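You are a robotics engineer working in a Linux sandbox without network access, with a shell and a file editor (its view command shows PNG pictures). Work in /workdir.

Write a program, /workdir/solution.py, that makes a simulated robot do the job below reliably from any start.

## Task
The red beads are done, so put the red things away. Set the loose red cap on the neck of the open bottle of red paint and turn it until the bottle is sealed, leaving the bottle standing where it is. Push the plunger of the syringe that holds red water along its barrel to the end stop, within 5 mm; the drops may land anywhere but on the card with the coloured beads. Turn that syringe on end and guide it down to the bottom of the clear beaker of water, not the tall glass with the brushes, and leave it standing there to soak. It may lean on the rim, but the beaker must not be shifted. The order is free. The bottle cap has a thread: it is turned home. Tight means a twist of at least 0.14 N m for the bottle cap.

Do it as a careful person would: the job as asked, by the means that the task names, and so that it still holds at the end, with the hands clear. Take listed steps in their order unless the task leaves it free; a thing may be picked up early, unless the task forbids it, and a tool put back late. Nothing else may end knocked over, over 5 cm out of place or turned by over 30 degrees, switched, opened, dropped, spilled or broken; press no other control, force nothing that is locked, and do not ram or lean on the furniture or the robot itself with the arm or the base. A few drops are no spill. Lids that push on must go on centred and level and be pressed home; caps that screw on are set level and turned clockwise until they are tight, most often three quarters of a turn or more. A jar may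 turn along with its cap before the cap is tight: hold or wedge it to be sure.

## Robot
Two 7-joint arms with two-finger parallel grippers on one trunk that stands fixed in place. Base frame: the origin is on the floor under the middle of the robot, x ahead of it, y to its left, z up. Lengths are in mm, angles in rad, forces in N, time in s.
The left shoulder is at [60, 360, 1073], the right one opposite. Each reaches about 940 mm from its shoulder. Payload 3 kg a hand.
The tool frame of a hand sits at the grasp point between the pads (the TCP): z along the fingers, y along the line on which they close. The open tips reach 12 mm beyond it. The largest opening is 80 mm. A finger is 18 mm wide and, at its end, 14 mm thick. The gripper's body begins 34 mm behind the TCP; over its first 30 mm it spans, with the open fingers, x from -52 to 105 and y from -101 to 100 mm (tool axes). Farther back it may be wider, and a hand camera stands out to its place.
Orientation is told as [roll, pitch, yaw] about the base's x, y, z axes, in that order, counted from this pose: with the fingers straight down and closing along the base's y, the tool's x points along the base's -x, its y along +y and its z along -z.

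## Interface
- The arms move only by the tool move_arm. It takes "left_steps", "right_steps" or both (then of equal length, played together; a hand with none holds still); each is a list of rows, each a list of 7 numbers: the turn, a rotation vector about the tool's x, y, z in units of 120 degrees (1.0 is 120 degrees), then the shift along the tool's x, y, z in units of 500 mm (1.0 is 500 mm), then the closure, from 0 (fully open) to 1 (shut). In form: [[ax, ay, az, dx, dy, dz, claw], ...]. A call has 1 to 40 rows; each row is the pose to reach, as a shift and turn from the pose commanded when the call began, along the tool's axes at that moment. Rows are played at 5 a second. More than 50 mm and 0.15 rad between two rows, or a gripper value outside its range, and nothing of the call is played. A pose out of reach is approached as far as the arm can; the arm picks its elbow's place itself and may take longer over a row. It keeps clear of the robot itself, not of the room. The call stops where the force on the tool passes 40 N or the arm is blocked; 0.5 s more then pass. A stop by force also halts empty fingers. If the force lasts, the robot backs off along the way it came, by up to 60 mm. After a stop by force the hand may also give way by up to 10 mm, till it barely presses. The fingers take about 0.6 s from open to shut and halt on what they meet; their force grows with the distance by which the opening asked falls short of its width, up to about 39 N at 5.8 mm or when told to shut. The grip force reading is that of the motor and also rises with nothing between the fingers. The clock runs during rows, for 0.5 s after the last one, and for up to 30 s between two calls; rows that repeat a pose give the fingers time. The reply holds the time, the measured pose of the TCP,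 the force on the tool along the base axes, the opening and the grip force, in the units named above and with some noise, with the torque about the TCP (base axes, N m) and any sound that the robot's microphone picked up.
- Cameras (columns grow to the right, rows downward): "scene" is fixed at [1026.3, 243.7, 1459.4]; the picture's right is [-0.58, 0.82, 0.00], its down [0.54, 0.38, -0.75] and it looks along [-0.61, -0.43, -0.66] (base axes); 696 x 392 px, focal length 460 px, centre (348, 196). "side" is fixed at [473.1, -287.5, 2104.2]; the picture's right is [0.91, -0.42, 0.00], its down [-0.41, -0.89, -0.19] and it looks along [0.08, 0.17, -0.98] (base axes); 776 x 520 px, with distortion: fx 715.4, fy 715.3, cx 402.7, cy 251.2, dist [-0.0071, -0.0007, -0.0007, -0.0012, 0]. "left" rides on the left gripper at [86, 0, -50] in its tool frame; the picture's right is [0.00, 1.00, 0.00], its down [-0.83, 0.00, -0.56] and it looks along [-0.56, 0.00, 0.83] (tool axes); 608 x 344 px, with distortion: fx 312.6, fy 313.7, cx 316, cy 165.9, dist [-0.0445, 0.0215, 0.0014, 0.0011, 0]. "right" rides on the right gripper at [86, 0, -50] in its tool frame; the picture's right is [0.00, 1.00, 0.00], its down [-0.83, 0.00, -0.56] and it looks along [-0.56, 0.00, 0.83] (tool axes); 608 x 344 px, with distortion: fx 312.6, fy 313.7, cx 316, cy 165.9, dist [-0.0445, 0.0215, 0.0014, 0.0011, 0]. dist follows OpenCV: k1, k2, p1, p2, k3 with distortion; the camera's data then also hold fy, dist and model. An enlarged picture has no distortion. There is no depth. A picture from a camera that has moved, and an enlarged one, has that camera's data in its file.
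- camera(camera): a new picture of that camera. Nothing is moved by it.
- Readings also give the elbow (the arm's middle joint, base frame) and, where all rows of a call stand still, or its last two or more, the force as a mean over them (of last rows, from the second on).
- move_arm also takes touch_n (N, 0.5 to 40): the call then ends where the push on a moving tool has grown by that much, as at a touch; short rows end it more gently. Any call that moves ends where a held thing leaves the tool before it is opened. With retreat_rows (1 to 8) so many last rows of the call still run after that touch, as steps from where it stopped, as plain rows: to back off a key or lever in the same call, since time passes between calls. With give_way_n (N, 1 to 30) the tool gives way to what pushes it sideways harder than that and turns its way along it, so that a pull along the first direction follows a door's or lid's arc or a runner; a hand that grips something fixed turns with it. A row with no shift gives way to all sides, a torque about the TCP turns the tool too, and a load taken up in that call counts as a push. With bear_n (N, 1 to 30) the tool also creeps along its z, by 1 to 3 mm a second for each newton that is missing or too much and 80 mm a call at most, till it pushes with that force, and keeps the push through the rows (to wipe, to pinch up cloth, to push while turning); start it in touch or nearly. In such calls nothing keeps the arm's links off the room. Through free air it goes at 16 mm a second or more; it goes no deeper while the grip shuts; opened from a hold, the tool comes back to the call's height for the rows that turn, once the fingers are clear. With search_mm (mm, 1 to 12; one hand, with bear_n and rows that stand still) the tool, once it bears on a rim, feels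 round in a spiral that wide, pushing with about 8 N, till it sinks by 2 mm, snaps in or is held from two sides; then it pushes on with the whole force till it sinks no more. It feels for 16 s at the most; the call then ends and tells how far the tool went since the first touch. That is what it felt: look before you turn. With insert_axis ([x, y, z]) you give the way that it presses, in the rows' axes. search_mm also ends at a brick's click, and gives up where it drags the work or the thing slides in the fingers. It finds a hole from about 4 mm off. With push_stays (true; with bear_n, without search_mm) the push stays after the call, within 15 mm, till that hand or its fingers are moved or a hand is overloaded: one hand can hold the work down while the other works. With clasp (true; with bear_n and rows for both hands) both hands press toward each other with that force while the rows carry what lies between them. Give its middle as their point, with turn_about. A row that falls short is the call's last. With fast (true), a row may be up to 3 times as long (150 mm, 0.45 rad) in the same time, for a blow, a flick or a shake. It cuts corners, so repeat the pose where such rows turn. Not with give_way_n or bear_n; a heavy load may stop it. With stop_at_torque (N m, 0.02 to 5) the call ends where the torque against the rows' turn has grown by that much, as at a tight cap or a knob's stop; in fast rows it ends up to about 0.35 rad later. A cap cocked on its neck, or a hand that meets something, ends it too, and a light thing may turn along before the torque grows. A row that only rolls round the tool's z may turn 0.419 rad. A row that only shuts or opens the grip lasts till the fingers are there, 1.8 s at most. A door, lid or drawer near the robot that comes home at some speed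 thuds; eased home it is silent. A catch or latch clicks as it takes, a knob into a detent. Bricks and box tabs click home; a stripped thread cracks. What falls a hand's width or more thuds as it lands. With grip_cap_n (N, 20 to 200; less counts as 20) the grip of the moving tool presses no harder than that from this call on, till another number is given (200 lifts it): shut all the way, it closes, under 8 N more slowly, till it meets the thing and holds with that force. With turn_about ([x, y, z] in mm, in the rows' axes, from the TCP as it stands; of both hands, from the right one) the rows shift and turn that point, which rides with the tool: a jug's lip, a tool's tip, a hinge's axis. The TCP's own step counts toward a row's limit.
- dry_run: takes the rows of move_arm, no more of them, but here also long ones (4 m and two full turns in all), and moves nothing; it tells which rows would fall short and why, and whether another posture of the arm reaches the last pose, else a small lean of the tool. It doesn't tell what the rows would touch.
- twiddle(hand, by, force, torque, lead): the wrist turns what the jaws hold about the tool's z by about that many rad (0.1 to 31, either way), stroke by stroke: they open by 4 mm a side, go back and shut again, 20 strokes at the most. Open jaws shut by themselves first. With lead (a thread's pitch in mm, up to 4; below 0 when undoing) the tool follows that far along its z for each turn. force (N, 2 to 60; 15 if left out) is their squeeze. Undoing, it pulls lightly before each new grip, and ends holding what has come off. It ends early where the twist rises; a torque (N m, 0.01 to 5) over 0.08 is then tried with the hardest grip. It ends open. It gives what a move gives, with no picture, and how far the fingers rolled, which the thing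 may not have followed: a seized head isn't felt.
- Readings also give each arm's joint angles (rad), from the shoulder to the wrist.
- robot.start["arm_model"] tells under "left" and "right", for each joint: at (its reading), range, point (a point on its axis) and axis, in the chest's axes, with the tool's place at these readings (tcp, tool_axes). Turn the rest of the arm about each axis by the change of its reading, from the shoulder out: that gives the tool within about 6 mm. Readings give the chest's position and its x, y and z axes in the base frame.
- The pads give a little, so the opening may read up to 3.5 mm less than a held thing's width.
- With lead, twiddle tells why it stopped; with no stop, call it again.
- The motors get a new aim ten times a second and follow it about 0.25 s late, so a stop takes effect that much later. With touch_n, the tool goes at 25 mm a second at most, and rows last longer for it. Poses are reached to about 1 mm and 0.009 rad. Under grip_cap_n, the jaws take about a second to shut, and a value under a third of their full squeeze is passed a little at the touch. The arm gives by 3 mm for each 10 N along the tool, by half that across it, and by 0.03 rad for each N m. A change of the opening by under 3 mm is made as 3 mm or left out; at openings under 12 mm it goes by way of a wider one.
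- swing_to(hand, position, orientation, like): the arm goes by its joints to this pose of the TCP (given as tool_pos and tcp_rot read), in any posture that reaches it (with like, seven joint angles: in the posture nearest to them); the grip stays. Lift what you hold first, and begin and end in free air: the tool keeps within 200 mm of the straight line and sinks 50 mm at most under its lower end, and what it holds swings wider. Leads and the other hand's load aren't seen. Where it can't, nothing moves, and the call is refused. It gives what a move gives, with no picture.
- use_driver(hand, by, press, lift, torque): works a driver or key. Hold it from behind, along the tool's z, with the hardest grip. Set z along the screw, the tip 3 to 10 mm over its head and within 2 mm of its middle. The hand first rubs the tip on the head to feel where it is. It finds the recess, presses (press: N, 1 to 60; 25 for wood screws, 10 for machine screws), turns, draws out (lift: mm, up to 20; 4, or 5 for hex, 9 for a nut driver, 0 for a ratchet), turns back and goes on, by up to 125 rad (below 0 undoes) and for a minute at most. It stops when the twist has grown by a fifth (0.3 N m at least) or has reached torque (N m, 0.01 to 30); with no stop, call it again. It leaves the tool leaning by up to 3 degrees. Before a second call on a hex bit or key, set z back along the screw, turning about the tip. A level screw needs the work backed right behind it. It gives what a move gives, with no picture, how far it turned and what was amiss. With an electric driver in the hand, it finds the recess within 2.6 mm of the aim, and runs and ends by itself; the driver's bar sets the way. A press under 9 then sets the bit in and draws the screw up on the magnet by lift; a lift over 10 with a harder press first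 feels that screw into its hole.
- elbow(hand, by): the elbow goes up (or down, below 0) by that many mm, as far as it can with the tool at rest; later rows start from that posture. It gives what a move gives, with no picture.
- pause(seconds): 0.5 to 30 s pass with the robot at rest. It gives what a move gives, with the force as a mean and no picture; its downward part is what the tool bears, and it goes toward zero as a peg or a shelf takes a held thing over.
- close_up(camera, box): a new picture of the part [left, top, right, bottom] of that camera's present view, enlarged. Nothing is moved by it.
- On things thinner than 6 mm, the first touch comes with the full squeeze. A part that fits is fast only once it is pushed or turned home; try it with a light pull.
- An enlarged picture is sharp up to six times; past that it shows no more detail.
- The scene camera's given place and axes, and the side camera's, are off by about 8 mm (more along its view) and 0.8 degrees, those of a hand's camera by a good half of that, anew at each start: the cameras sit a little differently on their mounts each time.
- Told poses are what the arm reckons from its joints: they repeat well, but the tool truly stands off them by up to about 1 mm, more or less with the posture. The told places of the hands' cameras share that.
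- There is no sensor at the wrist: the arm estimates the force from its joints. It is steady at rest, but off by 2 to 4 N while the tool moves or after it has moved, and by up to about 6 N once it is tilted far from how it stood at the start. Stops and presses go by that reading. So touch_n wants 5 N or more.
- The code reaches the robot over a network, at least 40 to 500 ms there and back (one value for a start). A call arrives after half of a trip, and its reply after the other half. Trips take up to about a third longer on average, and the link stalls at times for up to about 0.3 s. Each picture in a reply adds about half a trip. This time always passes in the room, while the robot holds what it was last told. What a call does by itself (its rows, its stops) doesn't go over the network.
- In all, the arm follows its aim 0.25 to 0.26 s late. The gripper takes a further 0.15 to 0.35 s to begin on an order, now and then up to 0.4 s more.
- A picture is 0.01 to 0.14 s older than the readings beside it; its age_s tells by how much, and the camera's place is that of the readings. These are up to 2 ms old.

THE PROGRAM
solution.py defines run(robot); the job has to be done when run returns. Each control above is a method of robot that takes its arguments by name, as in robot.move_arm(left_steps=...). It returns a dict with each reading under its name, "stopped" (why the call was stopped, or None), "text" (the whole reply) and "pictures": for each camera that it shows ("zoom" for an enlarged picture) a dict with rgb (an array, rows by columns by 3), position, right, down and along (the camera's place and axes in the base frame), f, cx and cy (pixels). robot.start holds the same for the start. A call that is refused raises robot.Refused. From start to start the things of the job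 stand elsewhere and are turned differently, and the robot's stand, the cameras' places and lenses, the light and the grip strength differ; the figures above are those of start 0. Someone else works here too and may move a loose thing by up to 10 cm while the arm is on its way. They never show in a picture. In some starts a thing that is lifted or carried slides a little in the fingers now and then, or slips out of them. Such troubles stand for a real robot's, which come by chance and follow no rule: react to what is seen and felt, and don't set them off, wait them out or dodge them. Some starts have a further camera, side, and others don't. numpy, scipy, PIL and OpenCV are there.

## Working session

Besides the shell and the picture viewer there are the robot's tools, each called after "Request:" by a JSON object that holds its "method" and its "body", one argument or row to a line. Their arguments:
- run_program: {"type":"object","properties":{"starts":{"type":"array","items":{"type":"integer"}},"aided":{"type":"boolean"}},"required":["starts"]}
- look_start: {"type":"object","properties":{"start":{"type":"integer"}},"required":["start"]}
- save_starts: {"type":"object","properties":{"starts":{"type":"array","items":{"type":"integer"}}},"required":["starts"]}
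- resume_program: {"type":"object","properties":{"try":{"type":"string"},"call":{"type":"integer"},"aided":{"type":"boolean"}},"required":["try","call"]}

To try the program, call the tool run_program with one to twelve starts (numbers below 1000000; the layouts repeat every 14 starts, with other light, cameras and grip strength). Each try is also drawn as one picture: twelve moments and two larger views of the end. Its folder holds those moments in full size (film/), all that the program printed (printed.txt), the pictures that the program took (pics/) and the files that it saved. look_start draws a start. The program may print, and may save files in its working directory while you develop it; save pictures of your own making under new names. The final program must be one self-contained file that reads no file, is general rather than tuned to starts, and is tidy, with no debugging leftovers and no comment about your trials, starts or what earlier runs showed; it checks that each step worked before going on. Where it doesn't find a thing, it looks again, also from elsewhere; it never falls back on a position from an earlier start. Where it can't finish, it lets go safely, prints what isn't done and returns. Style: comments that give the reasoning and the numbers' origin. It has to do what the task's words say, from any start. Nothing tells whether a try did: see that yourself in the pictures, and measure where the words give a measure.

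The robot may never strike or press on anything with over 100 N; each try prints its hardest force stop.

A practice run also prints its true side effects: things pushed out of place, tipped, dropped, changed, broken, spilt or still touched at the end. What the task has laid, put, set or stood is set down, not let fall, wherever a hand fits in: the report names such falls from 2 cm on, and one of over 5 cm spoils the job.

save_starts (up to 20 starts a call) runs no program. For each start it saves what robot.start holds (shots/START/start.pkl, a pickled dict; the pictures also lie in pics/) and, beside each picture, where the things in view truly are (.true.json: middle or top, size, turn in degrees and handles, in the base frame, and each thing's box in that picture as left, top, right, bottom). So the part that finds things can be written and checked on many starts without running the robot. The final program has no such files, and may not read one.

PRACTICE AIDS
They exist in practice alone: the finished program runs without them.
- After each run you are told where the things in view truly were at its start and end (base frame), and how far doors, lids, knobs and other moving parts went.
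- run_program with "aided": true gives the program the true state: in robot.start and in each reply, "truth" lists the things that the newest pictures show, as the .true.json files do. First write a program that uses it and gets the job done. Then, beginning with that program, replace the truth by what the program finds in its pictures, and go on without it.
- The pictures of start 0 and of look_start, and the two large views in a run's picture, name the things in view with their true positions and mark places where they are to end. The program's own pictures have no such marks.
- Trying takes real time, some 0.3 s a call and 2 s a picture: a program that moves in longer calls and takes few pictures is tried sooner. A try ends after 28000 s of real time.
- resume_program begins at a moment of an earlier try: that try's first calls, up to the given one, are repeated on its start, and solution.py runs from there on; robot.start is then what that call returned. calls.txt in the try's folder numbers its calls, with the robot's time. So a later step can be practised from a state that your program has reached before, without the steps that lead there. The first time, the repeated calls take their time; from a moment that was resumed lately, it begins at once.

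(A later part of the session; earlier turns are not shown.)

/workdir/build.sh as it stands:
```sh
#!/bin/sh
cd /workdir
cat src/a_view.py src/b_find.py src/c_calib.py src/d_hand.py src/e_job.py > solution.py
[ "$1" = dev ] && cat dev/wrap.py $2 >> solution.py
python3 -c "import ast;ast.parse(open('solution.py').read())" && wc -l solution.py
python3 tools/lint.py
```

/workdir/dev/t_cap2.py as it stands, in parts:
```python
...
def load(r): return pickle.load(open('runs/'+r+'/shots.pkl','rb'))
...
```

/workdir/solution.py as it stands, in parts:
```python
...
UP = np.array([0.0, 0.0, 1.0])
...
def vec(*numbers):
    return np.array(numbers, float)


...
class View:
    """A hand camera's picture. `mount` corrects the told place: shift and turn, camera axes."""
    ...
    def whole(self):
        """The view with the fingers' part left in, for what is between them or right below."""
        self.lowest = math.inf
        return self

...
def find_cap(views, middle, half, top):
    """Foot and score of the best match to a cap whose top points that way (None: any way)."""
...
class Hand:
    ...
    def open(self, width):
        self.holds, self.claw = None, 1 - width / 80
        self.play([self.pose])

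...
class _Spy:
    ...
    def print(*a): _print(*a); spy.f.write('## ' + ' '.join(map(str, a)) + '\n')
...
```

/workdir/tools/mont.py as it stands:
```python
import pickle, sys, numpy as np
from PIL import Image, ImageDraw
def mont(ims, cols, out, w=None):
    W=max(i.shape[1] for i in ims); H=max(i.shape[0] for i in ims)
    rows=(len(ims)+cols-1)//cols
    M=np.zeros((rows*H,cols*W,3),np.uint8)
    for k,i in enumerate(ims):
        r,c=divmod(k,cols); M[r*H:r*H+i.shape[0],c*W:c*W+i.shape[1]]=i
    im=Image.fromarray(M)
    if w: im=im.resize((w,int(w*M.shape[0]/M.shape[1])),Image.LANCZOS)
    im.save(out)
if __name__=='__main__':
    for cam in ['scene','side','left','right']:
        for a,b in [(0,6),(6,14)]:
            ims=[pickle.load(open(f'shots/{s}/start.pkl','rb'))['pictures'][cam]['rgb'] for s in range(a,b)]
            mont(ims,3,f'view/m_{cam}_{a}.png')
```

Request:
{"method": "run_program", "body": {
  "starts": [44,46,48,51,53,54,55,47],
  "aided": true
}}

```text
start 44: the program ran to its end; ended at 354 s after 227 calls; force stops 10, the hardest at 47 N; side effects: red bottle was pushed out of place; red bottle is still touched; red bottle/cap is still touched; picture: runs/024_start44/film.png
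truly, at the start (base frame, mm): bottle of red watercolour middle [789.0, -104.0, 815.0], turned 125.0 degrees; blue-hub syringe plunger middle [700.0, -94.0, 767.0], slid to 30.6 (shut 0.0, open 53.0); blue-hub syringe middle [700.0, -156.0, 765.0], turned 0.0 degrees; lab beaker middle [729.0, 98.0, 807.0], turned -41.0 degrees; bottle cap middle [620.0, -250.0, 768.0], turned -90.0 degrees; green-hub syringe middle [819.0, -344.0, 765.0], turned 176.0 degrees; green-hub syringe plunger middle [817.0, -376.0, 766.0], slid to -0.0 (shut 0.0, open 53.0); needle guard middle [853.0, -310.0, 765.0], turned -177.0 degrees
truly, at the end (base frame, mm): bottle of red watercolour middle [711.0, -407.0, 816.0], turned -79.0 degrees; blue-hub syringe plunger middle [700.0, -94.0, 767.0], slid to 30.6 (shut 0.0, open 53.0); blue-hub syringe middle [700.0, -156.0, 765.0], turned 0.0 degrees; lab beaker middle [729.0, 98.0, 807.0], turned -41.0 degrees; bottle cap middle [714.0, -407.0, 869.0], turned 155.0 degrees; green-hub syringe plunger middle [817.0, -376.0, 766.0], slid to -0.0 (shut 0.0, open 53.0); green-hub syringe middle [819.0, -344.0, 765.0], turned 176.0 degrees; yellow-hub syringe middle [855.0, -349.0, 765.0], turned -177.0 degrees; needle guard middle [822.0, -519.0, 763.0], turned -20.0 degrees; needle guard middle [853.0, -310.0, 765.0], turned -177.0 degrees; sponge middle [880.0, -560.0, 776.0]; blank scalloped card middle [952.0, -346.0, 761.0], turned 70.0 degrees
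truly, parts that move: blue-hub syringe plunger slides from 0 (shut) to 53 (open) mm: 30.6 at the start, 30.6 to 30.6 on the way, 30.6 at the end; green-hub syringe plunger slides from 0 (shut) to 53 (open) mm: -0 at the start, -0 to -0 on the way, -0 at the end; yellow-hub syringe plunger slides from 0 (shut) to 53 (open) mm: 25.5 at the start, 25.5 to 25.5 on the way, 25.5 at the end
PICK True [0.  0.2 0.  0.  1. ]
DROP cap _run>close_bottle>seat_cap>sight_neck>hover>move_arm
Trouble: the right hand lost its grip on the cap.
Trouble: stopped in row 4 (right hand): the force on the tool passed its limit at 47 N (the readings are from after the stop); the commanded pose is now the measured one.
While clearing the hands, stopped in row 4 (right hand): the force on the tool passed its limit at 47 N (the readings are from after the stop); the commanded pose is now the measured one.
While clearing the hands, stopped in row 4 (right hand): the force on the tool passed its limit at 40 N (the readings are from after the stop); the commanded pose is now the measured one.
While clearing the hands, stopped in row 4 (right hand): the force on the tool passed its limit at 40 N (the readings are from after the stop); the commanded pose is now the measured one.
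Trouble: the bottle is not to be seen.
While clearing the hands, stopped in row 4 (right hand): the force on the tool passed its limit at 40 N (the readings are from after the stop); the commanded pose is now the measured one.
While clearing the hands, stopped in row 4 (right hand): the force on the tool passed its limit at 40 N (the readings are from after the stop); the commanded pose is now the measured one.
While clearing the hands, stopped in row 4 (right hand): the force on the tool passed its limit at 40 N (the readings are from after the stop); the commanded pose is now the measured one.
Trouble: the syringe is not to be seen.
While clearing the hands, stopped in row 4 (right hand): the force on the tool passed its limit at 40 N (the readings are from after the stop); the commanded pose is now the measured one.
While clearing the hands, stopped in row 4 (right hand): the force on the tool passed its limit at 45 N (the readings are from after the stop); the commanded pose is now the measured one.
While clearing the hands, stopped in row 4 (right hand): the force on the tool passed its limit at 40 N (the readings are from after the stop); the commanded pose is now the measured one.
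Not done: the bottle is not sealed.
Not done: the plunger is not at its stop.
Not done: the syringe does not stand in the beaker.

start 46: the program ran to its end; ended at 544 s after 337 calls; force stops 0; side effects: rinse beaker was pushed out of place; picture: runs/024_start46/film.png
truly, at the start (base frame, mm): bottle of red watercolour middle [790.0, -318.0, 815.0], turned 109.0 degrees; blue-hub syringe plunger middle [750.0, 6.0, 767.0], slid to 30.6 (shut 0.0, open 53.0); blue-hub syringe middle [750.0, -56.0, 765.0], turned 0.0 degrees; lab beaker middle [772.0, 360.0, 807.0], turned -81.0 degrees; bottle cap middle [670.0, -150.0, 768.0], turned -90.0 degrees
truly, at the end (base frame, mm): bottle of red watercolour middle [790.0, -318.0, 815.0], turned 108.0 degrees; blue-hub syringe plunger middle [701.0, 73.0, 766.0], slid to 0.8 (shut 0.0, open 53.0); blue-hub syringe middle [732.0, 64.0, 765.0], turned 74.0 degrees; lab beaker middle [870.0, 351.0, 807.0], turned -87.0 degrees; bottle cap middle [790.0, -318.0, 866.0], turned -164.0 degrees
truly, parts that move: blue-hub syringe plunger slides from 0 (shut) to 53 (open) mm: 30.6 at the start, -0 to 30.6 on the way, 0.8 at the end; green-hub syringe plunger slides from 0 (shut) to 53 (open) mm: -0 at the start, -0 to -0 on the way, -0 at the end; yellow-hub syringe plunger slides from 0 (shut) to 53 (open) mm: 25.5 at the start, 25.5 to 25.5 on the way, 25.5 at the end
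PICK True [0.  0.3 0.  0.  1. ]
The cap is tight after 265 degrees.
The plunger meets its stop +0.3 mm from where it is due.
DROP flange _run>soak_syringe>stand_in_beaker>find>travel>move_arm
Trouble: the left hand lost its grip on the flange.
Trouble: the left hand closed to 0.0 mm, not on the syringe.
The plunger meets its stop +0.7 mm from where it is due.
Trouble: the left hand did not get above the beaker.
Trouble: the left hand did not get above the beaker.
Trouble: the left hand did not get above the beaker.
Trouble: the left hand did not get above the beaker.
Not done: the syringe does not stand in the beaker.

start 48: the program ran to its end; ended at 262 s after 195 calls; force stops 0; side effects: none; picture: runs/024_start48/film.png
truly, at the start (base frame, mm): bottle of red watercolour middle [785.0, -408.0, 815.0], turned -171.0 degrees; blue-hub syringe plunger middle [750.0, -44.0, 767.0], slid to 30.6 (shut 0.0, open 53.0); blue-hub syringe middle [750.0, -106.0, 765.0], turned 0.0 degrees; lab beaker middle [799.0, 225.0, 807.0], turned 148.0 degrees; bottle cap middle [670.0, -200.0, 768.0], turned -90.0 degrees
truly, at the end (base frame, mm): bottle of red watercolour middle [786.0, -409.0, 815.0], turned -173.0 degrees; blue-hub syringe plunger middle [821.0, 230.0, 848.0], slid to 0.1 (shut 0.0, open 53.0); blue-hub syringe middle [812.0, 228.0, 818.0], turned -9.0 degrees; lab beaker middle [799.0, 225.0, 807.0], turned 148.0 degrees; bottle cap middle [786.0, -409.0, 866.0], turned 173.0 degrees
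truly, parts that move: blue-hub syringe plunger slides from 0 (shut) to 53 (open) mm: 30.6 at the start, -0 to 30.6 on the way, 0.1 at the end; green-hub syringe plunger slides from 0 (shut) to 53 (open) mm: -0 at the start, -0 to -0 on the way, -0 at the end; yellow-hub syringe plunger slides from 0 (shut) to 53 (open) mm: 25.5 at the start, 25.5 to 25.5 on the way, 25.5 at the end
PICK True [0.  0.3 0.  0.  1. ]
DROP cap _run>close_bottle>seat_cap>sight_neck>hover>move_arm
Trouble: the right hand lost its grip on the cap.
The cap is tight after 261 degrees.
The plunger meets its stop +0.6 mm from where it is due.

start 51: the program ran to its end; ended at 642 s after 427 calls; force stops 0; side effects: none; picture: runs/024_start51/film.png
truly, at the start (base frame, mm): bottle of red watercolour middle [640.0, -289.0, 815.0], turned -30.0 degrees; blue-hub syringe plunger middle [650.0, -94.0, 767.0], slid to 30.6 (shut 0.0, open 53.0); blue-hub syringe middle [650.0, -156.0, 765.0], turned 0.0 degrees; lab beaker middle [616.0, 133.0, 807.0], turned -80.0 degrees; bottle cap middle [570.0, -250.0, 768.0], turned -90.0 degrees; green-hub syringe middle [769.0, -344.0, 765.0], turned 176.0 degrees; green-hub syringe plunger middle [767.0, -376.0, 766.0], slid to -0.0 (shut 0.0, open 53.0); needle guard middle [803.0, -310.0, 765.0], turned -177.0 degrees; yellow-hub syringe middle [805.0, -349.0, 765.0], turned -177.0 degrees; yellow-hub syringe plunger middle [808.0, -406.0, 767.0], slid to 25.5 (shut 0.0, open 53.0); innermost cup of the lying stack middle [915.0, 167.0, 790.0], turned -148.0 degrees; needle guard middle [772.0, -519.0, 763.0], turned -20.0 degrees; stacked paper cup middle [918.0, 163.0, 789.0], turned 40.0 degrees; stacked paper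 cup middle [921.0, 158.0, 788.0], turned 19.0 degrees; stacked paper cup middle [924.0, 154.0, 787.0], turned -155.0 degrees; stacked paper cup middle [927.0, 149.0, 787.0], turned -140.0 degrees
truly, at the end (base frame, mm): bottle of red watercolour middle [640.0, -291.0, 815.0], turned -30.0 degrees; blue-hub syringe plunger middle [636.0, 147.0, 849.0], slid to 0.3 (shut 0.0, open 53.0); blue-hub syringe middle [629.0, 142.0, 818.0], turned -23.0 degrees; lab beaker middle [616.0, 133.0, 807.0], turned -80.0 degrees; bottle cap middle [640.0, -291.0, 866.0], turned -79.0 degrees
truly, parts that move: blue-hub syringe plunger slides from 0 (shut) to 53 (open) mm: 30.6 at the start, -0 to 30.6 on the way, 0.3 at the end; green-hub syringe plunger slides from 0 (shut) to 53 (open) mm: -0 at the start, -0 to -0 on the way, -0 at the end; yellow-hub syringe plunger slides from 0 (shut) to 53 (open) mm: 25.5 at the start, 25.5 to 25.5 on the way, 25.5 at the end
PICK True [ 0.    0.2   0.5  -0.85  0.  ]
LIE [-0. -0. -1.] [ 549.2 -457.9] (581, -459, 775, 76, 77)
PICK True [ 0.    4.1   0.5  -0.85  0.  ]
Trouble: the right hand lost its grip on the cap.
LIE [0. 0. 1.] [ 693.5 -320. ] (695, -319, 768, 72, 0)
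PICK True [0.  2.7 0.5 0.5 0. ]
Trouble: the right hand lost its grip on the cap.
LIE [-0. -0. -1.] [ 641.6 -465.8] (642, -465, 768, -53, 180)
PICK True [ 0.    4.2   0.5  -0.85  0.  ]
LIE [-0. -0. -1.] [ 679.4 -492.3] (680, -491, 768, 23, 180)
PICK True [ 0.    4.1   0.5  -0.85  0.  ]
LIE [-0. -0. -1.] [ 706.9 -497.2] (707, -497, 768, 108, 180)
PICK True [ 0.    4.1   0.5  -0.85  0.  ]
LIE [-0. -0. -1.] [ 716. -501.] (716, -500, 768, -170, 180)
PICK True [ 0.    4.1   0.5  -0.85  0.  ]
Trouble: the right hand lost its grip on the cap.
LIE [0. 0. 1.] [ 766.6 -506.5] (767, -506, 768, -45, 0)
PICK False [0. 1. 0. 0. 1.]
PICK True [0.  6.1 0.  0.  1. ]
The cap is tight after 260 degrees.
The plunger meets its stop +1.2 mm from where it is due.

start 53: the program ran to its end; ended at 525 s after 351 calls; force stops 0; side effects: none; picture: runs/024_start53/film.png
truly, at the start (base frame, mm): bottle of red watercolour middle [598.0, -390.0, 815.0], turned -78.0 degrees; blue-hub syringe plunger middle [700.0, -44.0, 767.0], slid to 30.6 (shut 0.0, open 53.0); blue-hub syringe middle [700.0, -106.0, 765.0], turned 0.0 degrees; lab beaker middle [582.0, 117.0, 807.0], turned -20.0 degrees; bottle cap middle [620.0, -200.0, 768.0], turned -90.0 degrees
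truly, at the end (base frame, mm): bottle of red watercolour middle [600.0, -390.0, 815.0], turned -81.0 degrees; blue-hub syringe plunger middle [608.0, 115.0, 848.0], slid to 0.1 (shut 0.0, open 53.0); blue-hub syringe middle [599.0, 116.0, 818.0], turned -14.0 degrees; lab beaker middle [582.0, 117.0, 807.0], turned -20.0 degrees; bottle cap middle [600.0, -390.0, 866.0], turned 30.0 degrees
truly, parts that move: blue-hub syringe plunger slides from 0 (shut) to 53 (open) mm: 30.6 at the start, -0 to 30.6 on the way, 0.1 at the end; green-hub syringe plunger slides from 0 (shut) to 53 (open) mm: -0 at the start, -0 to -0 on the way, -0 at the end; yellow-hub syringe plunger slides from 0 (shut) to 53 (open) mm: 25.5 at the start, 25.5 to 25.5 on the way, 25.5 at the end
PICK True [ 0.    0.3   0.5  -0.85  0.  ]
LIE [-0.97  0.26  0.  ] [ 728.8 -260.3] (729, -261, 774, 77, 90)
PICK True [ 0.    0.    0.5  -0.85  0.  ]
LIE [-0. -0. -1.] [ 731.1 -257.4] (731, -258, 768, 109, 180)
PICK True [ 0.    4.5   0.5  -0.85  0.  ]
LIE [ 0.95 -0.32 -0.  ] [ 725.6 -267.4] (726, -268, 774, 78, 90)
PICK True [ 0.    3.14  0.5  -0.85  0.  ]
LIE [0. 0. 1.] [ 731.9 -255.2] (732, -256, 768, 7, 0)
PICK False [0.  1.4 0.  0.  1. ]
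PICK True [0.  0.2 0.  0.  1. ]
Trouble: the right hand lost its grip on the cap.
LIE [0. 0. 1.] [ 618.2 -297.3] (618, -298, 768, -5, 0)
PICK True [0.  4.5 0.  0.  1. ]
The cap is tight after 267 degrees.
The plunger meets its stop -0.9 mm from where it is due.

start 54: the program ran to its end; ended at 341 s after 266 calls; force stops 0; side effects: none; picture: runs/024_start54/film.png
truly, at the start (base frame, mm): bottle of red watercolour middle [660.0, -435.0, 815.0], turned -143.0 degrees; blue-hub syringe plunger middle [650.0, -94.0, 767.0], slid to 30.6 (shut 0.0, open 53.0); blue-hub syringe middle [650.0, -156.0, 765.0], turned 0.0 degrees; lab beaker middle [556.0, 6.0, 807.0], turned -141.0 degrees; bottle cap middle [570.0, -250.0, 768.0], turned -90.0 degrees
truly, at the end (base frame, mm): bottle of red watercolour middle [661.0, -435.0, 815.0], turned -147.0 degrees; blue-hub syringe plunger middle [570.0, -15.0, 848.0], slid to 0.1 (shut 0.0, open 53.0); blue-hub syringe middle [565.0, -7.0, 818.0], turned -45.0 degrees; lab beaker middle [556.0, 6.0, 807.0], turned -141.0 degrees; bottle cap middle [661.0, -435.0, 866.0], turned -23.0 degrees
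truly, parts that move: blue-hub syringe plunger slides from 0 (shut) to 53 (open) mm: 30.6 at the start, -0 to 30.6 on the way, 0.1 at the end; green-hub syringe plunger slides from 0 (shut) to 53 (open) mm: -0 at the start, -0 to -0 on the way, 0 at the end; yellow-hub syringe plunger slides from 0 (shut) to 53 (open) mm: 25.5 at the start, 25.5 to 25.5 on the way, 25.5 at the end
PICK True [ 0.    0.2   0.5  -0.85  0.  ]
LIE [-0.99 -0.12 -0.  ] [ 792.8 -244. ] (793, -245, 774, 101, 90)
PICK True [ 0.    3.14  0.5  -0.85  0.  ]
Trouble: the right hand lost its grip on the cap.
LIE [0. 0. 1.] [ 763.6 -261.8] (764, -262, 768, 49, 0)
PICK False [0.  1.3 0.  0.  1. ]
PICK True [0.  0.1 0.  0.  1. ]
The cap is tight after 265 degrees.
The plunger meets its stop +0.3 mm from where it is due.

start 55: the program ran to its end; ended at 318 s after 189 calls; force stops 0; side effects: none; picture: runs/024_start55/film.png
truly, at the start (base frame, mm): bottle of red watercolour middle [744.0, 23.0, 815.0], turned 41.0 degrees; blue-hub syringe plunger middle [650.0, -44.0, 767.0], slid to 30.6 (shut 0.0, open 53.0); blue-hub syringe middle [650.0, -106.0, 765.0], turned 0.0 degrees; lab beaker middle [570.0, 130.0, 807.0], turned 26.0 degrees; bottle cap middle [570.0, -200.0, 768.0], turned -90.0 degrees; green-hub syringe plunger middle [767.0, -326.0, 766.0], slid to -0.0 (shut 0.0, open 53.0); green-hub syringe middle [769.0, -294.0, 765.0], turned 176.0 degrees; yellow-hub syringe plunger middle [808.0, -356.0, 767.0], slid to 25.5 (shut 0.0, open 53.0); yellow-hub syringe middle [805.0, -299.0, 765.0], turned -177.0 degrees; needle guard middle [772.0, -469.0, 763.0], turned -20.0 degrees; needle guard middle [803.0, -260.0, 765.0], turned -177.0 degrees
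truly, at the end (base frame, mm): bottle of red watercolour middle [744.0, 23.0, 815.0], turned 41.0 degrees; blue-hub syringe plunger middle [592.0, 117.0, 848.0], slid to 0.1 (shut 0.0, open 53.0); blue-hub syringe middle [585.0, 123.0, 817.0], turned -32.0 degrees; lab beaker middle [570.0, 130.0, 807.0], turned 26.0 degrees
truly, parts that move: blue-hub syringe plunger slides from 0 (shut) to 53 (open) mm: 30.6 at the start, -0 to 30.6 on the way, 0.1 at the end; green-hub syringe plunger slides from 0 (shut) to 53 (open) mm: -0 at the start, -0 to -0 on the way, -0 at the end; yellow-hub syringe plunger slides from 0 (shut) to 53 (open) mm: 25.5 at the start, 25.5 to 25.5 on the way, 25.5 at the end
PICK True [ 0.    5.5   0.5  -0.85  0.  ]
LIE [-0.17  0.99  0.  ] [755.7 199.4] (756, 199, 774, 8, 90)
Trouble: the left hand has no room to grip the cap.
Trouble: the left hand has no room to grip the cap.
Trouble: the left hand has no room to grip the cap.
Trouble: the left hand has no room to grip the cap.
Trouble: the left hand has no room to grip the cap.
Trouble: the left hand has no room to grip the cap.
The plunger meets its stop +0.6 mm from where it is due.
Not done: the bottle is not sealed.

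start 47: the program ran to its end; ended at 352 s after 249 calls; force stops 0; side effects: red syringe on the floor; picture: runs/024_start47/film.png
truly, at the start (base frame, mm): bottle of red watercolour middle [724.0, -438.0, 815.0], turned 120.0 degrees; blue-hub syringe plunger middle [700.0, -44.0, 767.0], slid to 30.6 (shut 0.0, open 53.0); blue-hub syringe middle [700.0, -106.0, 765.0], turned 0.0 degrees; lab beaker middle [563.0, 18.0, 807.0], turned 94.0 degrees
truly, at the end (base frame, mm): bottle of red watercolour middle [724.0, -439.0, 815.0], turned 117.0 degrees; blue-hub syringe plunger middle [617.0, -4.0, 6.0], slid to 0.0 (shut 0.0, open 53.0); blue-hub syringe middle [639.0, -27.0, 5.0], turned 43.0 degrees; lab beaker middle [563.0, 18.0, 807.0], turned 94.0 degrees; bottle cap middle [724.0, -439.0, 866.0], turned -176.0 degrees
truly, parts that move: blue-hub syringe plunger slides from 0 (shut) to 53 (open) mm: 30.6 at the start, -0 to 30.6 on the way, 0 at the end; green-hub syringe plunger slides from 0 (shut) to 53 (open) mm: -0 at the start, -0 to -0 on the way, -0 at the end; yellow-hub syringe plunger slides from 0 (shut) to 53 (open) mm: 25.5 at the start, 25.5 to 25.5 on the way, 25.5 at the end
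PICK True [0.  0.3 0.  0.  1. ]
The cap is tight after 266 degrees.
The plunger meets its stop -1.2 mm from where it is due.
DROP flange _run>soak_syringe>stand_in_beaker>find>travel>move_arm
Trouble: the left hand lost its grip on the flange.
Trouble: the syringe is not to be seen.
Not done: the syringe does not stand in the beaker.
```

```bash
cd /workdir && tools/lg runs/024_start44 | grep -A22 "DROP" | grep -v "look cam right$" | cut -c1-200; echo; tools/lg runs/024_start46 | grep -A32 "DROP" | grep -v "look cam left$" | cut -c1-200
```

```text
## DROP cap _run>seat_cap>sight_neck>hover>move_arm
54 _run>seat_cap>sight_neck>hover r [789.2,-104.7,903.3] [-0.002,0.0,-2.861] F[0.6,0.5,-0.1] Tz-0.06 w0.0 cap(789,-104,868,25,0)
## Trouble: the right hand lost its grip on the cap.
55 _run>tidy>clear_hands r [789.2,-104.6,933.7] [-0.004,0.0,-2.861] F[-0.1,0.1,0.0] Tz-0.09 w0.0 
56 _run>tidy>clear_hands>park>travel r [517.8,-357.6,1090.9] [0.0,-0.003,0.685] F[0.7,-0.2,-0.2] Tz-0.04 w0.0 
57 _run>tidy>clear_hands>park>travel r [450.4,-420.0,1129.9] [-0.004,0.002,0.0] F[0.4,-0.5,-0.1] Tz-0.17 w0.0 
58 _run>find>travel r [714.0,-130.0,1031.0] [0.004,0.007,0.34] F[1.0,1.1,0.7] Tz0.03 w0.0 
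60 _run>open r [714.1,-129.6,1031.0] [0.005,0.004,0.341] F[0.9,0.0,0.5] Tz0.03 w45.8 
61 _run>sight_neck>hover>travel r [789.3,-104.9,920.9] [-0.002,-0.002,0.689] F[-0.7,0.2,1.3] Tz0.02 w45.8 
62 _run>sight_neck>hover>travel r [789.1,-103.7,904.6] [-0.004,-0.002,0.698] F[0.2,1.0,1.3] Tz0.05 w45.8 
64 _run>sight_neck>hover r [790.4,-104.5,903.1] [-0.002,0.0,-2.85] F[-1.7,0.5,-0.3] Tz0.07 w45.8 
65 _run>sight_neck>hover r [790.4,-104.4,904.5] [0.0,0.0,-2.445] F[-0.2,1.1,-0.2] Tz-0.05 w45.8 
67 _run>pluck_cap>settle r [790.6,-104.1,884.1] [0.0,0.0,-2.449] F[0.9,-0.3,0.8] Tz-0.01 w45.8 
68 _run>pluck_cap>grasp>shut r [790.6,-104.2,883.8] [0.0,0.0,-2.449] F[0.7,-0.8,0.4] Tz0.04 w26.6 cap(789,-104,869,25,0)
69 _run>pluck_cap>put_down>travel r [790.8,-104.6,921.0] [-0.002,0.0,-2.449] F[-0.9,0.1,-0.2] Tz0.1 w26.6 bot(789,-105,852,125,0) cap(790,-105,906,25,0)
70 _run>pluck_cap>put_down>travel r [742.8,-258.2,920.9] [-0.005,0.0,1.052] F[1.0,0.2,-0.3] Tz0.02 w26.6 bot(743,-257,852,-35,0) cap(743,-257,906,-134,0)
71 _run>pluck_cap>put_down>travel r [725.5,-311.7,919.6] [0.0,0.0,0.073] F[-0.6,1.5,0.2] Tz0.05 w26.6 bot(726,-312,851,-91,0) cap(726,-312,904,169,0)
72 _run>pluck_cap>put_down>travel r [732.3,-311.6,880.6] [-0.002,-0.019,0.073] F[-0.8,0.4,5.0] Tz0.05 w26.6 stopped in row 4 (right hand): the force on the tool passed its limit at 47 N (the readings 
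## Trouble: stopped in row 4 (right hand): the force on the tool passed its limit at 47 N (the readings are from after the stop); the commanded pose is now the measured one.
73 _run>tidy>clear_hands>put_down>travel r [731.8,-310.9,918.6] [-0.002,-0.017,0.074] F[0.8,0.3,-0.4] Tz0.03 w26.6 stops so far: 1,the hardest at 47 N bot(729,-312,853,-90,3) cap(732,-311,907,169,3)

## DROP flange _run>stand_in_beaker>find>travel>move_arm
173 _run>stand_in_beaker>find>travel l [691.0,358.7,1030.5] [0.005,0.0,-0.002] F[0.5,-1.0,0.3] Tz0.0 w0.0 heard: thud,thud syr(720,303,765,-177,91)
## Trouble: the left hand lost its grip on the flange.
174 _run>tidy>clear_hands l [690.9,358.5,1060.2] [0.005,0.0,-0.002] F[-0.2,-1.3,1.9] Tz-0.05 w0.0 
175 _run>tidy>clear_hands>park>travel l [449.8,420.0,1129.4] [-0.002,-0.002,-0.003] F[0.7,0.5,1.1] Tz-0.09 w0.0 
176 _run>take>_pick>pick>find>travel l [611.5,398.4,1029.1] [0.002,0.003,0.072] F[-0.3,-0.1,2.1] Tz-0.1 w0.0 
178 _run>take>_pick>pick>open l [611.4,398.5,1029.8] [0.002,0.0,0.07] F[0.3,-1.7,0.2] Tz0.12 w36.1 
179 _run>take>_pick>pick>travel l [727.4,313.2,920.5] [-0.005,-0.005,-2.14] F[-0.5,-0.1,0.5] Tz0.09 w36.1 
181 _run>take>_pick>pick>descend l [716.2,291.0,921.1] [0.012,0.751,-2.183] F[-0.5,0.1,1.2] Tz-0.09 w36.1 
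182 _run>take>_pick>pick>descend l [714.8,291.1,810.4] [-0.002,0.749,-2.199] F[0.3,1.4,3.5] Tz-0.02 w36.1 
183 _run>take>_pick>pick>settle l [715.7,291.4,787.8] [-0.003,0.749,-2.201] F[-0.6,1.2,1.8] Tz-0.04 w36.1 
184 _run>take>_pick>pick>touch l [716.5,291.5,775.4] [-0.003,0.747,-2.199] F[-0.1,2.0,3.7] Tz-0.01 w36.1 {'touch_n': 5} TOUCH9 
185 _run>take>_pick>pick>settle l [715.2,290.3,776.3] [0.003,0.752,-2.189] F[0.0,2.1,2.1] Tz0.02 w36.1 
186 _run>take>_pick>pick>settle l [715.3,291.5,775.7] [0.002,0.752,-2.19] F[-0.4,0.1,3.8] Tz-0.1 w36.1 
187 _run>take>_pick>pick>settle l [715.4,290.3,775.7] [0.002,0.752,-2.19] F[-1.7,0.6,3.6] Tz-0.02 w36.1 
188 _run>take>_pick>pick>settle l [715.3,291.1,775.9] [0.002,0.752,-2.199] F[-1.8,1.3,1.8] Tz0.16 w36.1 
189 _run>take>_pick>pick>grasp>shut l [716.6,289.1,780.7] [0.0,0.752,-2.201] F[-0.6,-1.6,13.1] Tz-0.08 w0.0 syr(732,311,766,150,96) bea(870,351,807,-87,0)
190 _run>take>_pick>pick>grasp>open l [716.6,289.0,781.3] [0.002,0.752,-2.201] F[-0.3,-0.2,2.9] Tz0.08 w14.8 syr(741,304,767,-55,97)
## Trouble: the left hand closed to 0.0 mm, not on the syringe.
191 _run>tidy>clear_hands l [703.6,274.2,798.2] [0.002,0.752,-2.201] F[-0.8,1.4,4.1] Tz0.02 w14.8 syr(751,293,765,-43,91)
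192 _run>tidy>clear_hands>park>travel l [703.7,274.6,919.0] [0.0,0.75,-2.203] F[-0.3,1.3,2.8] Tz-0.1 w14.8 
193 _run>tidy>clear_hands>park>travel l [473.8,404.8,1111.6] [0.059,-0.026,-0.197] F[0.4,1.3,0.3] Tz-0.3 w14.8 
194 _run>tidy>clear_hands>park>travel l [449.5,420.3,1130.1] [0.0,-0.004,-0.002] F[1.8,-2.0,-0.4] Tz-0.1 w14.8 
195 _run>take>_pick>pick>find>travel l [642.5,328.6,1028.1] [0.007,0.007,-0.052] F[0.2,-0.1,1.1] Tz0.1 w14.8 
197 _run>take>_pick>pick>open l [642.6,328.2,1028.2] [0.007,0.004,-0.052] F[1.2,0.1,0.4] Tz-0.01 w36.1 
198 _run>take>_pick>pick>travel l [752.1,306.5,921.1] [0.0,-0.003,-1.732] F[-0.2,0.1,1.9] Tz-0.15 w36.1 
200 _run>take>_pick>pick>descend l [747.0,279.7,920.9] [0.007,0.754,-1.726] F[-1.6,1.1,2.8] Tz0.01 w36.1 
201 _run>take>_pick>pick>descend l [746.6,278.8,811.2] [-0.004,0.75,-1.742] F[-3.2,2.2,3.4] Tz-0.24 w36.1 
202 _run>take>_pick>pick>settle l [746.7,279.9,787.3] [-0.003,0.749,-1.742] F[-1.5,0.7,3.3] Tz-0.15 w36.1 
```

```bash
cd /workdir && ./build.sh > /dev/null; python3 - <<'EOF'
import pickle,numpy as np,sys
sys.path.insert(0,'tools'); sys.path.insert(0,'.')
from mont import mont
from solution import *
S=pickle.load(open('runs/024_start46/shots.pkl','rb'))
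ss=[s for s in S if 170<s['n']<200]
print([s['n'] for s in ss])
mont([np.asarray(s['pic']['rgb'],np.uint8) for s in ss[:4]],2,'view/s46.png')
S=pickle.load(open('runs/024_start44/shots.pkl','rb'))
for s in S:
    if 60<s['n']<68:
        b=vec(*s['T']['bot'][:2],s['table'])
        for dz in (-2,0,2,4):
            c,sc=find_cap([View(s['pic'],s['mount']).whole()],b+(100.5+dz)*UP,8,UP); print(s['n'],dz,(c-b)[:2].round(1),round(sc,2))
mont([np.asarray(s['pic']['rgb'],np.uint8)[60:344,150:480] for s in S if 60<s['n']<68],2,'view/s44.png')
EOF
ls runs/024_start46/pics | sed -n '130,150p' | tr '\n' ' '; sed -n '178,192p' runs/024_start46/calls.txt | cut -c1-150
```

```text
[177, 180, 196, 199]
63 -2 [2. 1.] 0.52
63 0 [-3.  -3.5] 0.51
63 2 [-4.  -4.3] 0.53
63 4 [-4.1 -3.5] 0.52
66 -2 [-1.4 -1.9] 0.99
66 0 [3.6 2. ] 0.98
66 2 [4.  2.5] 0.98
66 4 [5.5 3.5] 0.97
263_right.png 281_right.json 281_right.png 283_right.json 283_right.png 287_right.json 287_right.png 290_right.json 290_right.png 300_right.json 300_right.png 306_right.json 306_right.png 317_left.json 317_left.png 320_left.json 320_left.png 323_left.json 323_left.png 325_left.json 325_left.png 178 261.0 s move_arm
179 265.1 s move_arm
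180 265.5 s camera
181 268.0 s move_arm
182 269.7 s move_arm
183 270.9 s move_arm
184 273.7 s move_arm
185 274.8 s move_arm
186 276.0 s move_arm
187 277.0 s move_arm
188 278.1 s move_arm
189 279.6 s move_arm
190 281.7 s move_arm
191 283.0 s move_arm
192 284.7 s move_arm
```

View /workdir/view/s46.png

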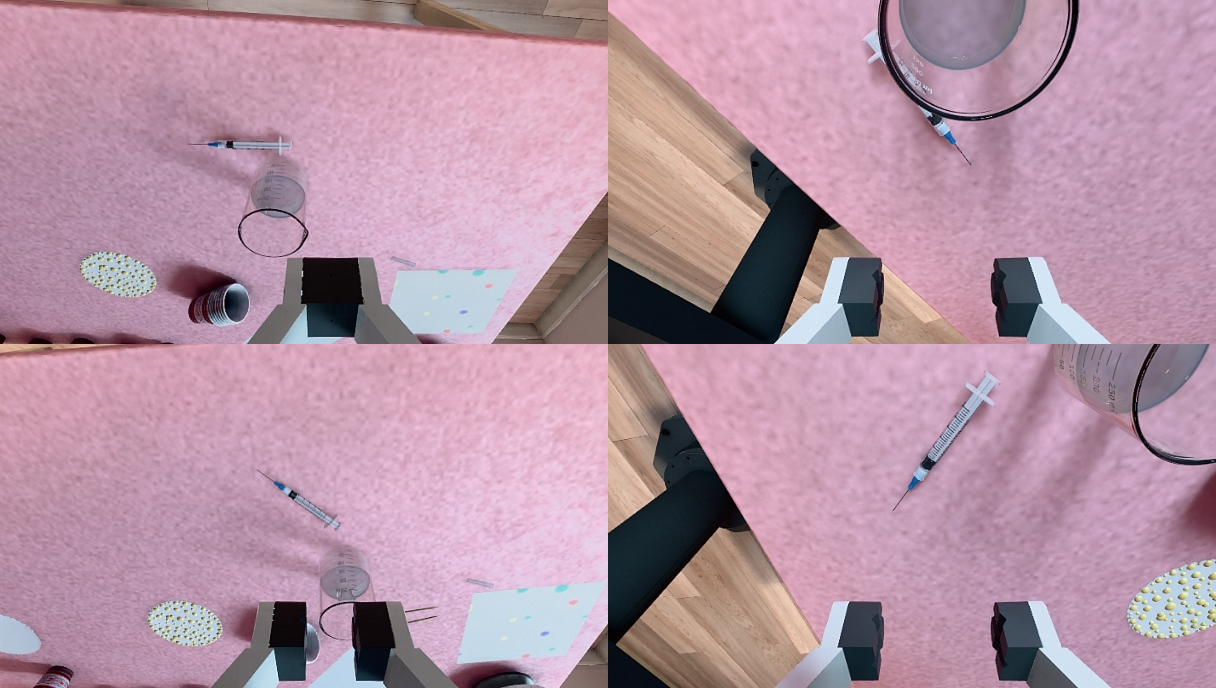

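```bash
cd /workdir && for s in 51 53 54; do echo == $s; tools/lg runs/024_start$s | grep -B4 "lost its grip" | grep -v "look cam" | sed 's/_run>//; s/_pick>//' | cut -c1-210; done; echo; tools/lg runs/024_start51 | grep -E "put_down>(touch|open)|LIE" | sed 's/_run>//; s/_pick>//'| cut -c1-170 | head -16;  tools/lg runs/024_start47 | grep -A2 DROP | cut -c1-200
```

```text
== 51
79 take>pick>grasp>shut r [546.9,-460.9,775.1] [0.0,-0.496,0.961] F[-1.1,0.2,1.4] Tz-0.05 w26.5 cap(550,-458,768,111,180)
## PICK True [ 0. 4.1 0.5 -0.85 0. ]
80 take>put_down>travel r [546.2,-461.8,920.0] [0.0,-0.497,0.962] F[-0.5,0.8,-0.9] Tz-0.24 w26.4 cap(549,-458,913,109,180)
81 take>put_down>travel r [563.0,-461.1,919.5] [-0.564,0.285,2.079] F[-0.3,1.6,-0.4] Tz-0.15 w0.0 stopped in row 13 (right hand): the held thing left the tool; the commanded pose is now the measured one heard: 
## Trouble: the right hand lost its grip on the cap.
--
116 take>pick>grasp>shut r [697.0,-321.6,774.0] [-0.004,-0.503,2.698] F[0.4,-0.2,1.0] Tz-0.1 w26.7 cap(695,-320,768,72,0)
## PICK True [0. 2.7 0.5 0.5 0. ]
117 take>put_down>travel r [696.4,-321.9,920.1] [-0.002,-0.503,2.698] F[-1.6,1.0,-0.3] Tz-0.09 w26.7 cap(694,-320,914,72,0)
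118 take>put_down>travel r [689.9,-423.3,919.8] [-0.129,-0.18,0.67] F[-0.1,2.4,-0.1] Tz-0.08 w0.0 stopped in row 20 (right hand): the held thing left the tool; the commanded pose is now the measured one heard: 
## Trouble: the right hand lost its grip on the cap.
--
238 take>pick>grasp>shut r [712.2,-503.2,774.2] [0.0,-0.505,0.96] F[-1.0,0.9,0.7] Tz-0.19 w26.6 
## PICK True [ 0. 4.1 0.5 -0.85 0. ]
239 take>put_down>travel r [712.9,-502.2,920.5] [0.0,-0.503,0.96] F[-1.1,0.4,0.0] Tz-0.16 w26.6 cap(716,-499,914,-170,180)
240 take>put_down>travel r [705.3,-501.4,920.5] [-0.428,-0.258,1.564] F[0.4,-0.3,0.3] Tz0.03 w0.0 stopped in row 6 (right hand): the held thing left the tool; the commanded pose is now the measured one heard: t
## Trouble: the right hand lost its grip on the cap.
== 53
180 take>pick>settle r [732.5,-255.9,775.4] [-0.003,0.0,0.204] F[-1.4,-1.2,-0.3] Tz-0.09 w46.2 
181 take>pick>grasp>shut r [732.6,-256.0,775.3] [-0.003,0.0,0.202] F[-1.7,-0.3,0.4] Tz-0.08 w26.8 
## PICK True [0. 0.2 0. 0. 1. ]
182 seat_cap>sight_neck>hover>travel r [732.4,-255.7,907.6] [-0.005,0.002,0.204] F[-0.5,0.2,0.0] Tz0.0 w0.0 stopped in row 5 (right hand): the held thing left the tool; the commanded pose is now the measured on
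## Trouble: the right hand lost its grip on the cap.
== 54
79 take>pick>settle r [789.3,-244.3,779.7] [0.003,-0.504,0.12] F[0.7,-0.4,2.5] Tz-0.18 w46.3 
80 take>pick>grasp>shut r [789.2,-244.4,779.5] [0.003,-0.504,0.119] F[0.8,-0.4,2.3] Tz-0.15 w26.8 cap(794,-244,774,100,90)
## PICK True [ 0. 3.14 0.5 -0.85 0. ]
81 take>put_down>travel r [788.9,-244.1,896.5] [0.0,-0.501,0.122] F[0.1,1.0,-1.8] Tz-0.11 w0.0 stopped in row 4 (right hand): the held thing left the tool; the commanded pose is now the measured one stopped in 
## Trouble: the right hand lost its grip on the cap.

55 take>put_down>touch r [573.5,-456.7,781.3] [0.007,0.845,2.951] F[-1.2,0.5,1.7] Tz0.0 w26.5 {'touch_n': 5} TOUCH12 cap(581,-459,775,76,77)
56 take>put_down>open r [573.6,-456.6,781.3] [0.007,0.845,2.951] F[-1.0,0.7,1.4] Tz0.0 w45.5 
## LIE [-0. -0. -1.] [ 549.2 -457.9] (581, -459, 775, 76, 77)
## LIE [0. 0. 1.] [ 693.5 -320. ] (695, -319, 768, 72, 0)
## LIE [-0. -0. -1.] [ 641.6 -465.8] (642, -465, 768, -53, 180)
156 take>put_down>touch r [643.6,-466.4,886.0] [-0.426,0.576,2.37] F[-0.6,1.2,-0.5] Tz0.11 w26.8 {'touch_n': 5} right hand out of reach,approached as far as the arm can: 
157 take>put_down>open r [643.7,-466.4,886.0] [-0.419,0.571,2.375] F[-1.0,1.6,-0.6] Tz0.1 w45.8 heard: thud cap(680,-491,768,23,180)
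## LIE [-0. -0. -1.] [ 679.4 -492.3] (680, -491, 768, 23, 180)
186 take>put_down>touch r [681.6,-488.6,888.0] [-0.403,0.602,2.372] F[0.2,1.5,0.3] Tz0.03 w26.7 {'touch_n': 5} right hand out of reach,approached as far as the arm can: r
187 take>put_down>open r [681.6,-488.6,888.0] [-0.403,0.602,2.372] F[0.2,1.6,0.4] Tz0.02 w45.6 heard: thud cap(707,-497,770,108,180)
## LIE [-0. -0. -1.] [ 706.9 -497.2] (707, -497, 768, 108, 180)
214 take>put_down>touch r [691.9,-492.9,889.5] [-0.408,0.607,2.368] F[-1.2,1.5,1.1] Tz-0.01 w26.4 {'touch_n': 5} right hand out of reach,approached as far as the arm can:
215 take>put_down>open r [691.9,-492.9,889.5] [-0.408,0.607,2.368] F[-1.3,1.5,1.1] Tz-0.01 w46.4 heard: thud cap(716,-500,768,-170,180)
## LIE [-0. -0. -1.] [ 716. -501.] (716, -500, 768, -170, 180)
## LIE [0. 0. 1.] [ 766.6 -506.5] (767, -506, 768, -45, 0)
## DROP flange _run>stand_in_beaker>find>travel>move_arm
181 _run>stand_in_beaker>find>travel l [497.1,65.6,1031.0] [0.003,0.001,-0.592] F[0.7,0.9,-0.7] Tz0.08 w0.0 heard: thud,thud,thud,thud syr(639,-27,5,43,91)
## Trouble: the left hand lost its grip on the flange.
```

View /workdir/view/s44.png

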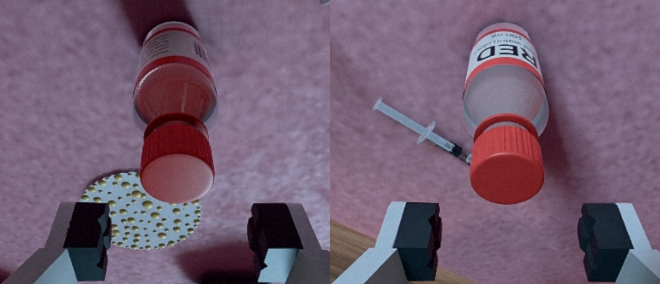

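```bash
cd /workdir && grep -h "out of reach" runs/0[12]*/log.txt | sed 's/_run>//; s/F\[[^]]*\] Tz[^ ]* //; s/right hand out of reach,approached as far as the arm can//' | cut -c1-260 | head -30; python3 - <<'EOF'
import pickle
s=pickle.load(open('shots/0/start.pkl','rb'))
for h in ('left','right'):
    m=s['arm_model'][h]; print(h,[(j['range']) for j in m['joints']] if 'joints' in m else m)
EOF
```

```text
105 t114.7 close_bottle>tighten r [838.7,-149.7,872.1] [0.0,0.0,1.66] w26.6   : row 1 (row 1: the arm is stretched; short by 2.0 mm and 0.07 rad)
115 t120.3 close_bottle>tighten r [838.6,-150.1,872.0] [0.0,0.0,1.106] w26.6   : row 1 (row 1: the arm is stretched; short by 3.0 mm and 0.14 rad)
123 t124.3 close_bottle>tighten r [838.7,-150.4,871.7] [0.0,0.002,0.614] w26.6   : row 1 (row 1: the arm is stretched; short by 3.0 mm and 0.07 rad) cap(838,-151,866,-70,0)
133 t129.9 close_bottle>tighten r [838.6,-150.9,871.3] [-0.002,0.002,-0.015] w26.6   : row 2 (row 2: the arm is stretched; short by 3.0 mm and 0.07 rad) cap(838,-151,866,-106,0)
38 t116.6 travel r [678.5,-301.3,889.4] [0.002,0.855,-0.002] w29.6   : row 2 (row 2: the arm is stretched; short by 32.0 mm and 0.0 rad)
39 t117.6 _run r [679.3,-300.8,868.4] [0.002,0.854,-0.002] w29.6   : row 2 (row 2: the arm is stretched; short by 8.0 mm and 0.0 rad)
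43 t127.8 travel r [649.6,-303.4,909.4] [0.009,1.002,0.005] w29.6   : row 1 (row 1: the arm is stretched; short by 14.0 mm and 0.0 rad)
44 t128.6 _run r [650.1,-303.4,902.9] [0.009,1.004,0.005] w29.6   : row 1 (row 1: the arm is stretched; short by 8.0 mm and 0.0 rad)
48 t138.7 travel r [624.6,-306.2,915.1] [-0.002,1.148,0.005] w29.6   : row 1 (row 1: the arm is stretched; short by 24.0 mm and 0.0 rad)
49 t139.5 _run r [624.8,-306.4,913.1] [0.0,1.148,0.005] w29.6   : row 1 (row 1: the arm is stretched; short by 13.0 mm and 0.0 rad)
63 t88.7 close_bottle>tighten>stroke>press r [838.3,-147.8,873.8] [0.002,0.002,-2.665] w26.6   : row 2 (row 2: the arm is stretched; short by 3.0 mm and 0.052 rad) cap(839,-148,868,102,0)
77 t96.8 close_bottle>tighten>stroke>press r [838.1,-147.4,872.8] [-0.004,-0.005,2.417] w26.6   : row 1 (row 1: the arm is stretched; short by 3.0 mm and 0.105 rad)
84 t101.3 close_bottle>tighten>stroke>press r [838.2,-147.4,872.6] [-0.002,0.002,1.667] w26.6   : row 2 (row 2: the arm is stretched; short by 2.0 mm and 0.052 rad) cap(838,-148,867,-10,0)
92 t105.9 close_bottle>tighten>stroke>press r [838.3,-147.9,872.0] [0.0,-0.002,0.967] w26.6   : row 2 (row 2: the arm is stretched; short by 3.0 mm and 0.105 rad) cap(838,-149,867,-50,0)
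101 t111.5 close_bottle>tighten>stroke>press r [838.1,-148.5,871.3] [0.002,0.002,0.168] w26.6   : row 1 (row 1: the arm is stretched; short by 2.0 mm and 0.105 rad)
137 t181.5 close_bottle>seat_cap>hook_cap r [629.7,-288.8,895.1] [0.145,0.314,-2.644] w26.4 {'touch_n': 10}  : row 14 (row 14: joint 3,7 at its end (1 is at the shoulder); short by 3.0 mm and 0.017 rad) cap(634,-288,886,154,20)
280 t451.7 soak_syringe>stand_in_beaker>hover>travel l [853.6,349.2,1006.7] [0.002,-0.003,-0.012] w12.2   left hand out of reach,approached as far as the arm can: row 1 (row 1: the arm is stretched; short by 4.0 mm and 0.0 rad) syr(853,349,945,0,180)
282 t453.7 soak_syringe>stand_in_beaker>hover l [854.1,350.1,1002.4] [0.003,0.0,-0.01] w12.2   left hand out of reach,approached as far as the arm can: row 1 (row 1: the arm is stretched; short by 23.0 mm and 0.0 rad) syr(854,350,940,0,180)
284 t455.5 soak_syringe>stand_in_beaker>hover l [855.0,350.3,1000.3] [0.003,-0.002,-0.01] w12.2   left hand out of reach,approached as far as the arm can: row 1 (row 1: the arm is stretched; short by 21.0 mm and 0.0 rad) syr(855,350,938,0,180)
286 t457.2 soak_syringe>stand_in_beaker>hover l [855.8,349.9,998.4] [0.003,-0.005,-0.011] w12.2   left hand out of reach,approached as far as the arm can: row 1 (row 1: the arm is stretched; short by 18.0 mm and 0.0 rad) syr(856,350,936,0,180)
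293 t468.5 soak_syringe>stand_in_beaker>hover>travel l [852.5,351.0,1008.6] [0.003,0.0,-0.01] w11.8   left hand out of reach,approached as far as the arm can: row 1 (row 1: the arm is stretched; short by 9.0 mm and 0.0 rad) syr(855,352,952,1,179)
295 t471.1 soak_syringe>stand_in_beaker>hover l [852.6,351.9,1006.2] [0.003,-0.002,-0.01] w11.8   left hand out of reach,approached as far as the arm can: row 1 (row 1: the arm is stretched; short by 26.0 mm and 0.0 rad) syr(856,353,950,0,179)
297 t473.0 soak_syringe>stand_in_beaker>hover l [853.7,352.0,1003.9] [0.005,-0.003,-0.01] w11.8   left hand out of reach,approached as far as the arm can: row 1 (row 1: the arm is stretched; short by 24.0 mm and 0.0 rad) syr(857,353,947,0,179)
299 t474.8 soak_syringe>stand_in_beaker>hover l [854.6,351.5,1002.1] [0.003,-0.002,-0.01] w11.8   left hand out of reach,approached as far as the arm can: row 1 (row 1: the arm is stretched; short by 22.0 mm and 0.0 rad) syr(857,352,945,0,179)
306 t488.2 soak_syringe>stand_in_beaker>hover>travel l [854.4,348.3,1001.5] [0.0,-0.002,-0.012] w11.8   left hand out of reach,approached as far as the arm can: row 2 (row 2: the arm is stretched; short by 21.0 mm and 0.0 rad) syr(854,348,945,0,180)
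308 t490.0 soak_syringe>stand_in_beaker>hover l [854.4,348.5,1000.1] [0.0,0.0,-0.012] w11.8   left hand out of reach,approached as far as the arm can: row 1 (row 1: the arm is stretched; short by 21.0 mm and 0.0 rad) syr(855,348,943,0,180)
310 t491.9 soak_syringe>stand_in_beaker>hover l [855.2,348.0,999.0] [0.0,-0.002,-0.012] w11.8   left hand out of reach,approached as far as the arm can: row 1 (row 1: the arm is stretched; short by 20.0 mm and 0.0 rad) syr(855,348,942,0,180)
312 t493.8 soak_syringe>stand_in_beaker>hover l [855.8,348.2,997.2] [0.0,-0.004,-0.012] w11.8   left hand out of reach,approached as far as the arm can: row 1 (row 1: the arm is stretched; short by 18.0 mm and 0.0 rad) syr(856,348,940,-1,180)
319 t505.7 soak_syringe>stand_in_beaker>hover>travel l [853.2,350.7,1005.4] [0.002,0.002,-0.011] w11.8   left hand out of reach,approached as far as the arm can: row 1 (row 1: the arm is stretched; short by 6.0 mm and 0.0 rad) syr(853,351,949,0,180)
321 t507.6 soak_syringe>stand_in_beaker>hover l [853.1,350.7,1004.1] [0.002,0.0,-0.012] w11.8   left hand out of reach,approached as far as the arm can: row 1 (row 1: the arm is stretched; short by 24.0 mm and 0.0 rad) syr(853,351,947,0,180)
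left {'at': [0.68853, -0.44017, 0.1494, 2.26718, 0.0665, 1.31092, 0.80617], 'range': [[-2.86234, 2.86234], [-1.72788, 1.72788], [-2.86234, 2.86234], [0.10472, 3.03687], [-2.86234, 2.86234], [-0.57596, 3.12414], [-3.64774, 2.07694]], 'point': [[60.0, 360.0, 0.0], [60.0, 360.0, 0.0], [-44.0, 445.6, 285.9], [5.2, 389.2, 320.6], [272.6, 102.1, 301.5], [272.6, 102.1, 301.5], [333.4, 38.5, 194.5]], 'axis': [[0.0, 0.0, -1.0], [0.6354, 0.7722, 0.0], [0.329, -0.2708, -0.9047], [0.7323, 0.678, 0.0634], [-0.6684, 0.698, 0.257], [0.7221, 0.6918, -0.0008], [0.0006, 0.0006, 1.0]], 'slides': [False, False, False, False, False, False, False], 'tcp': [333.4, 38.5, 94.5], 'tool_axes': [[-1.0, 0.0006, 0.0006], [0.0006, 1.0, -0.0006], [-0.0006, -0.0006, -1.0]]}
right {'at': [0.03159, -0.43808, 0.01257, 2.35986, 0.00454, 1.21876, 0.04102], 'range': [[-2.86234, 2.86234], [-1.72788, 1.72788], [-2.86234, 2.86234], [0.10472, 3.03687], [-2.86234, 2.86234], [-0.57596, 3.12414], [-3.64774, 2.07694]], 'point': [[60.0, -360.0, 0.0], [60.0, -360.0, 0.0], [-74.0, -364.2, 286.2], [0.6, -360.8, 321.2], [389.2, -344.4, 266.6], [389.2, -344.4, 266.6], [477.3, -340.9, 159.7]], 'axis': [[0.0, 0.0, 1.0], [-0.0315, 0.9995, 0.0], [-0.424, -0.0134, 0.9056], [-0.043, 0.9991, -0.0054], [0.9382, 0.0385, -0.3439], [-0.0414, 0.9991, -0.0011], [0.0011, -0.0011, -1.0]], 'slides': [False, False, False, False, False, False, False], 'tcp': [477.4, -341.0, 59.7], 'tool_axes': [[-1.0, -0.0003, -0.0011], [-0.0003, 1.0, -0.0011], [0.0011, -0.0011, -1.0]]}
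```

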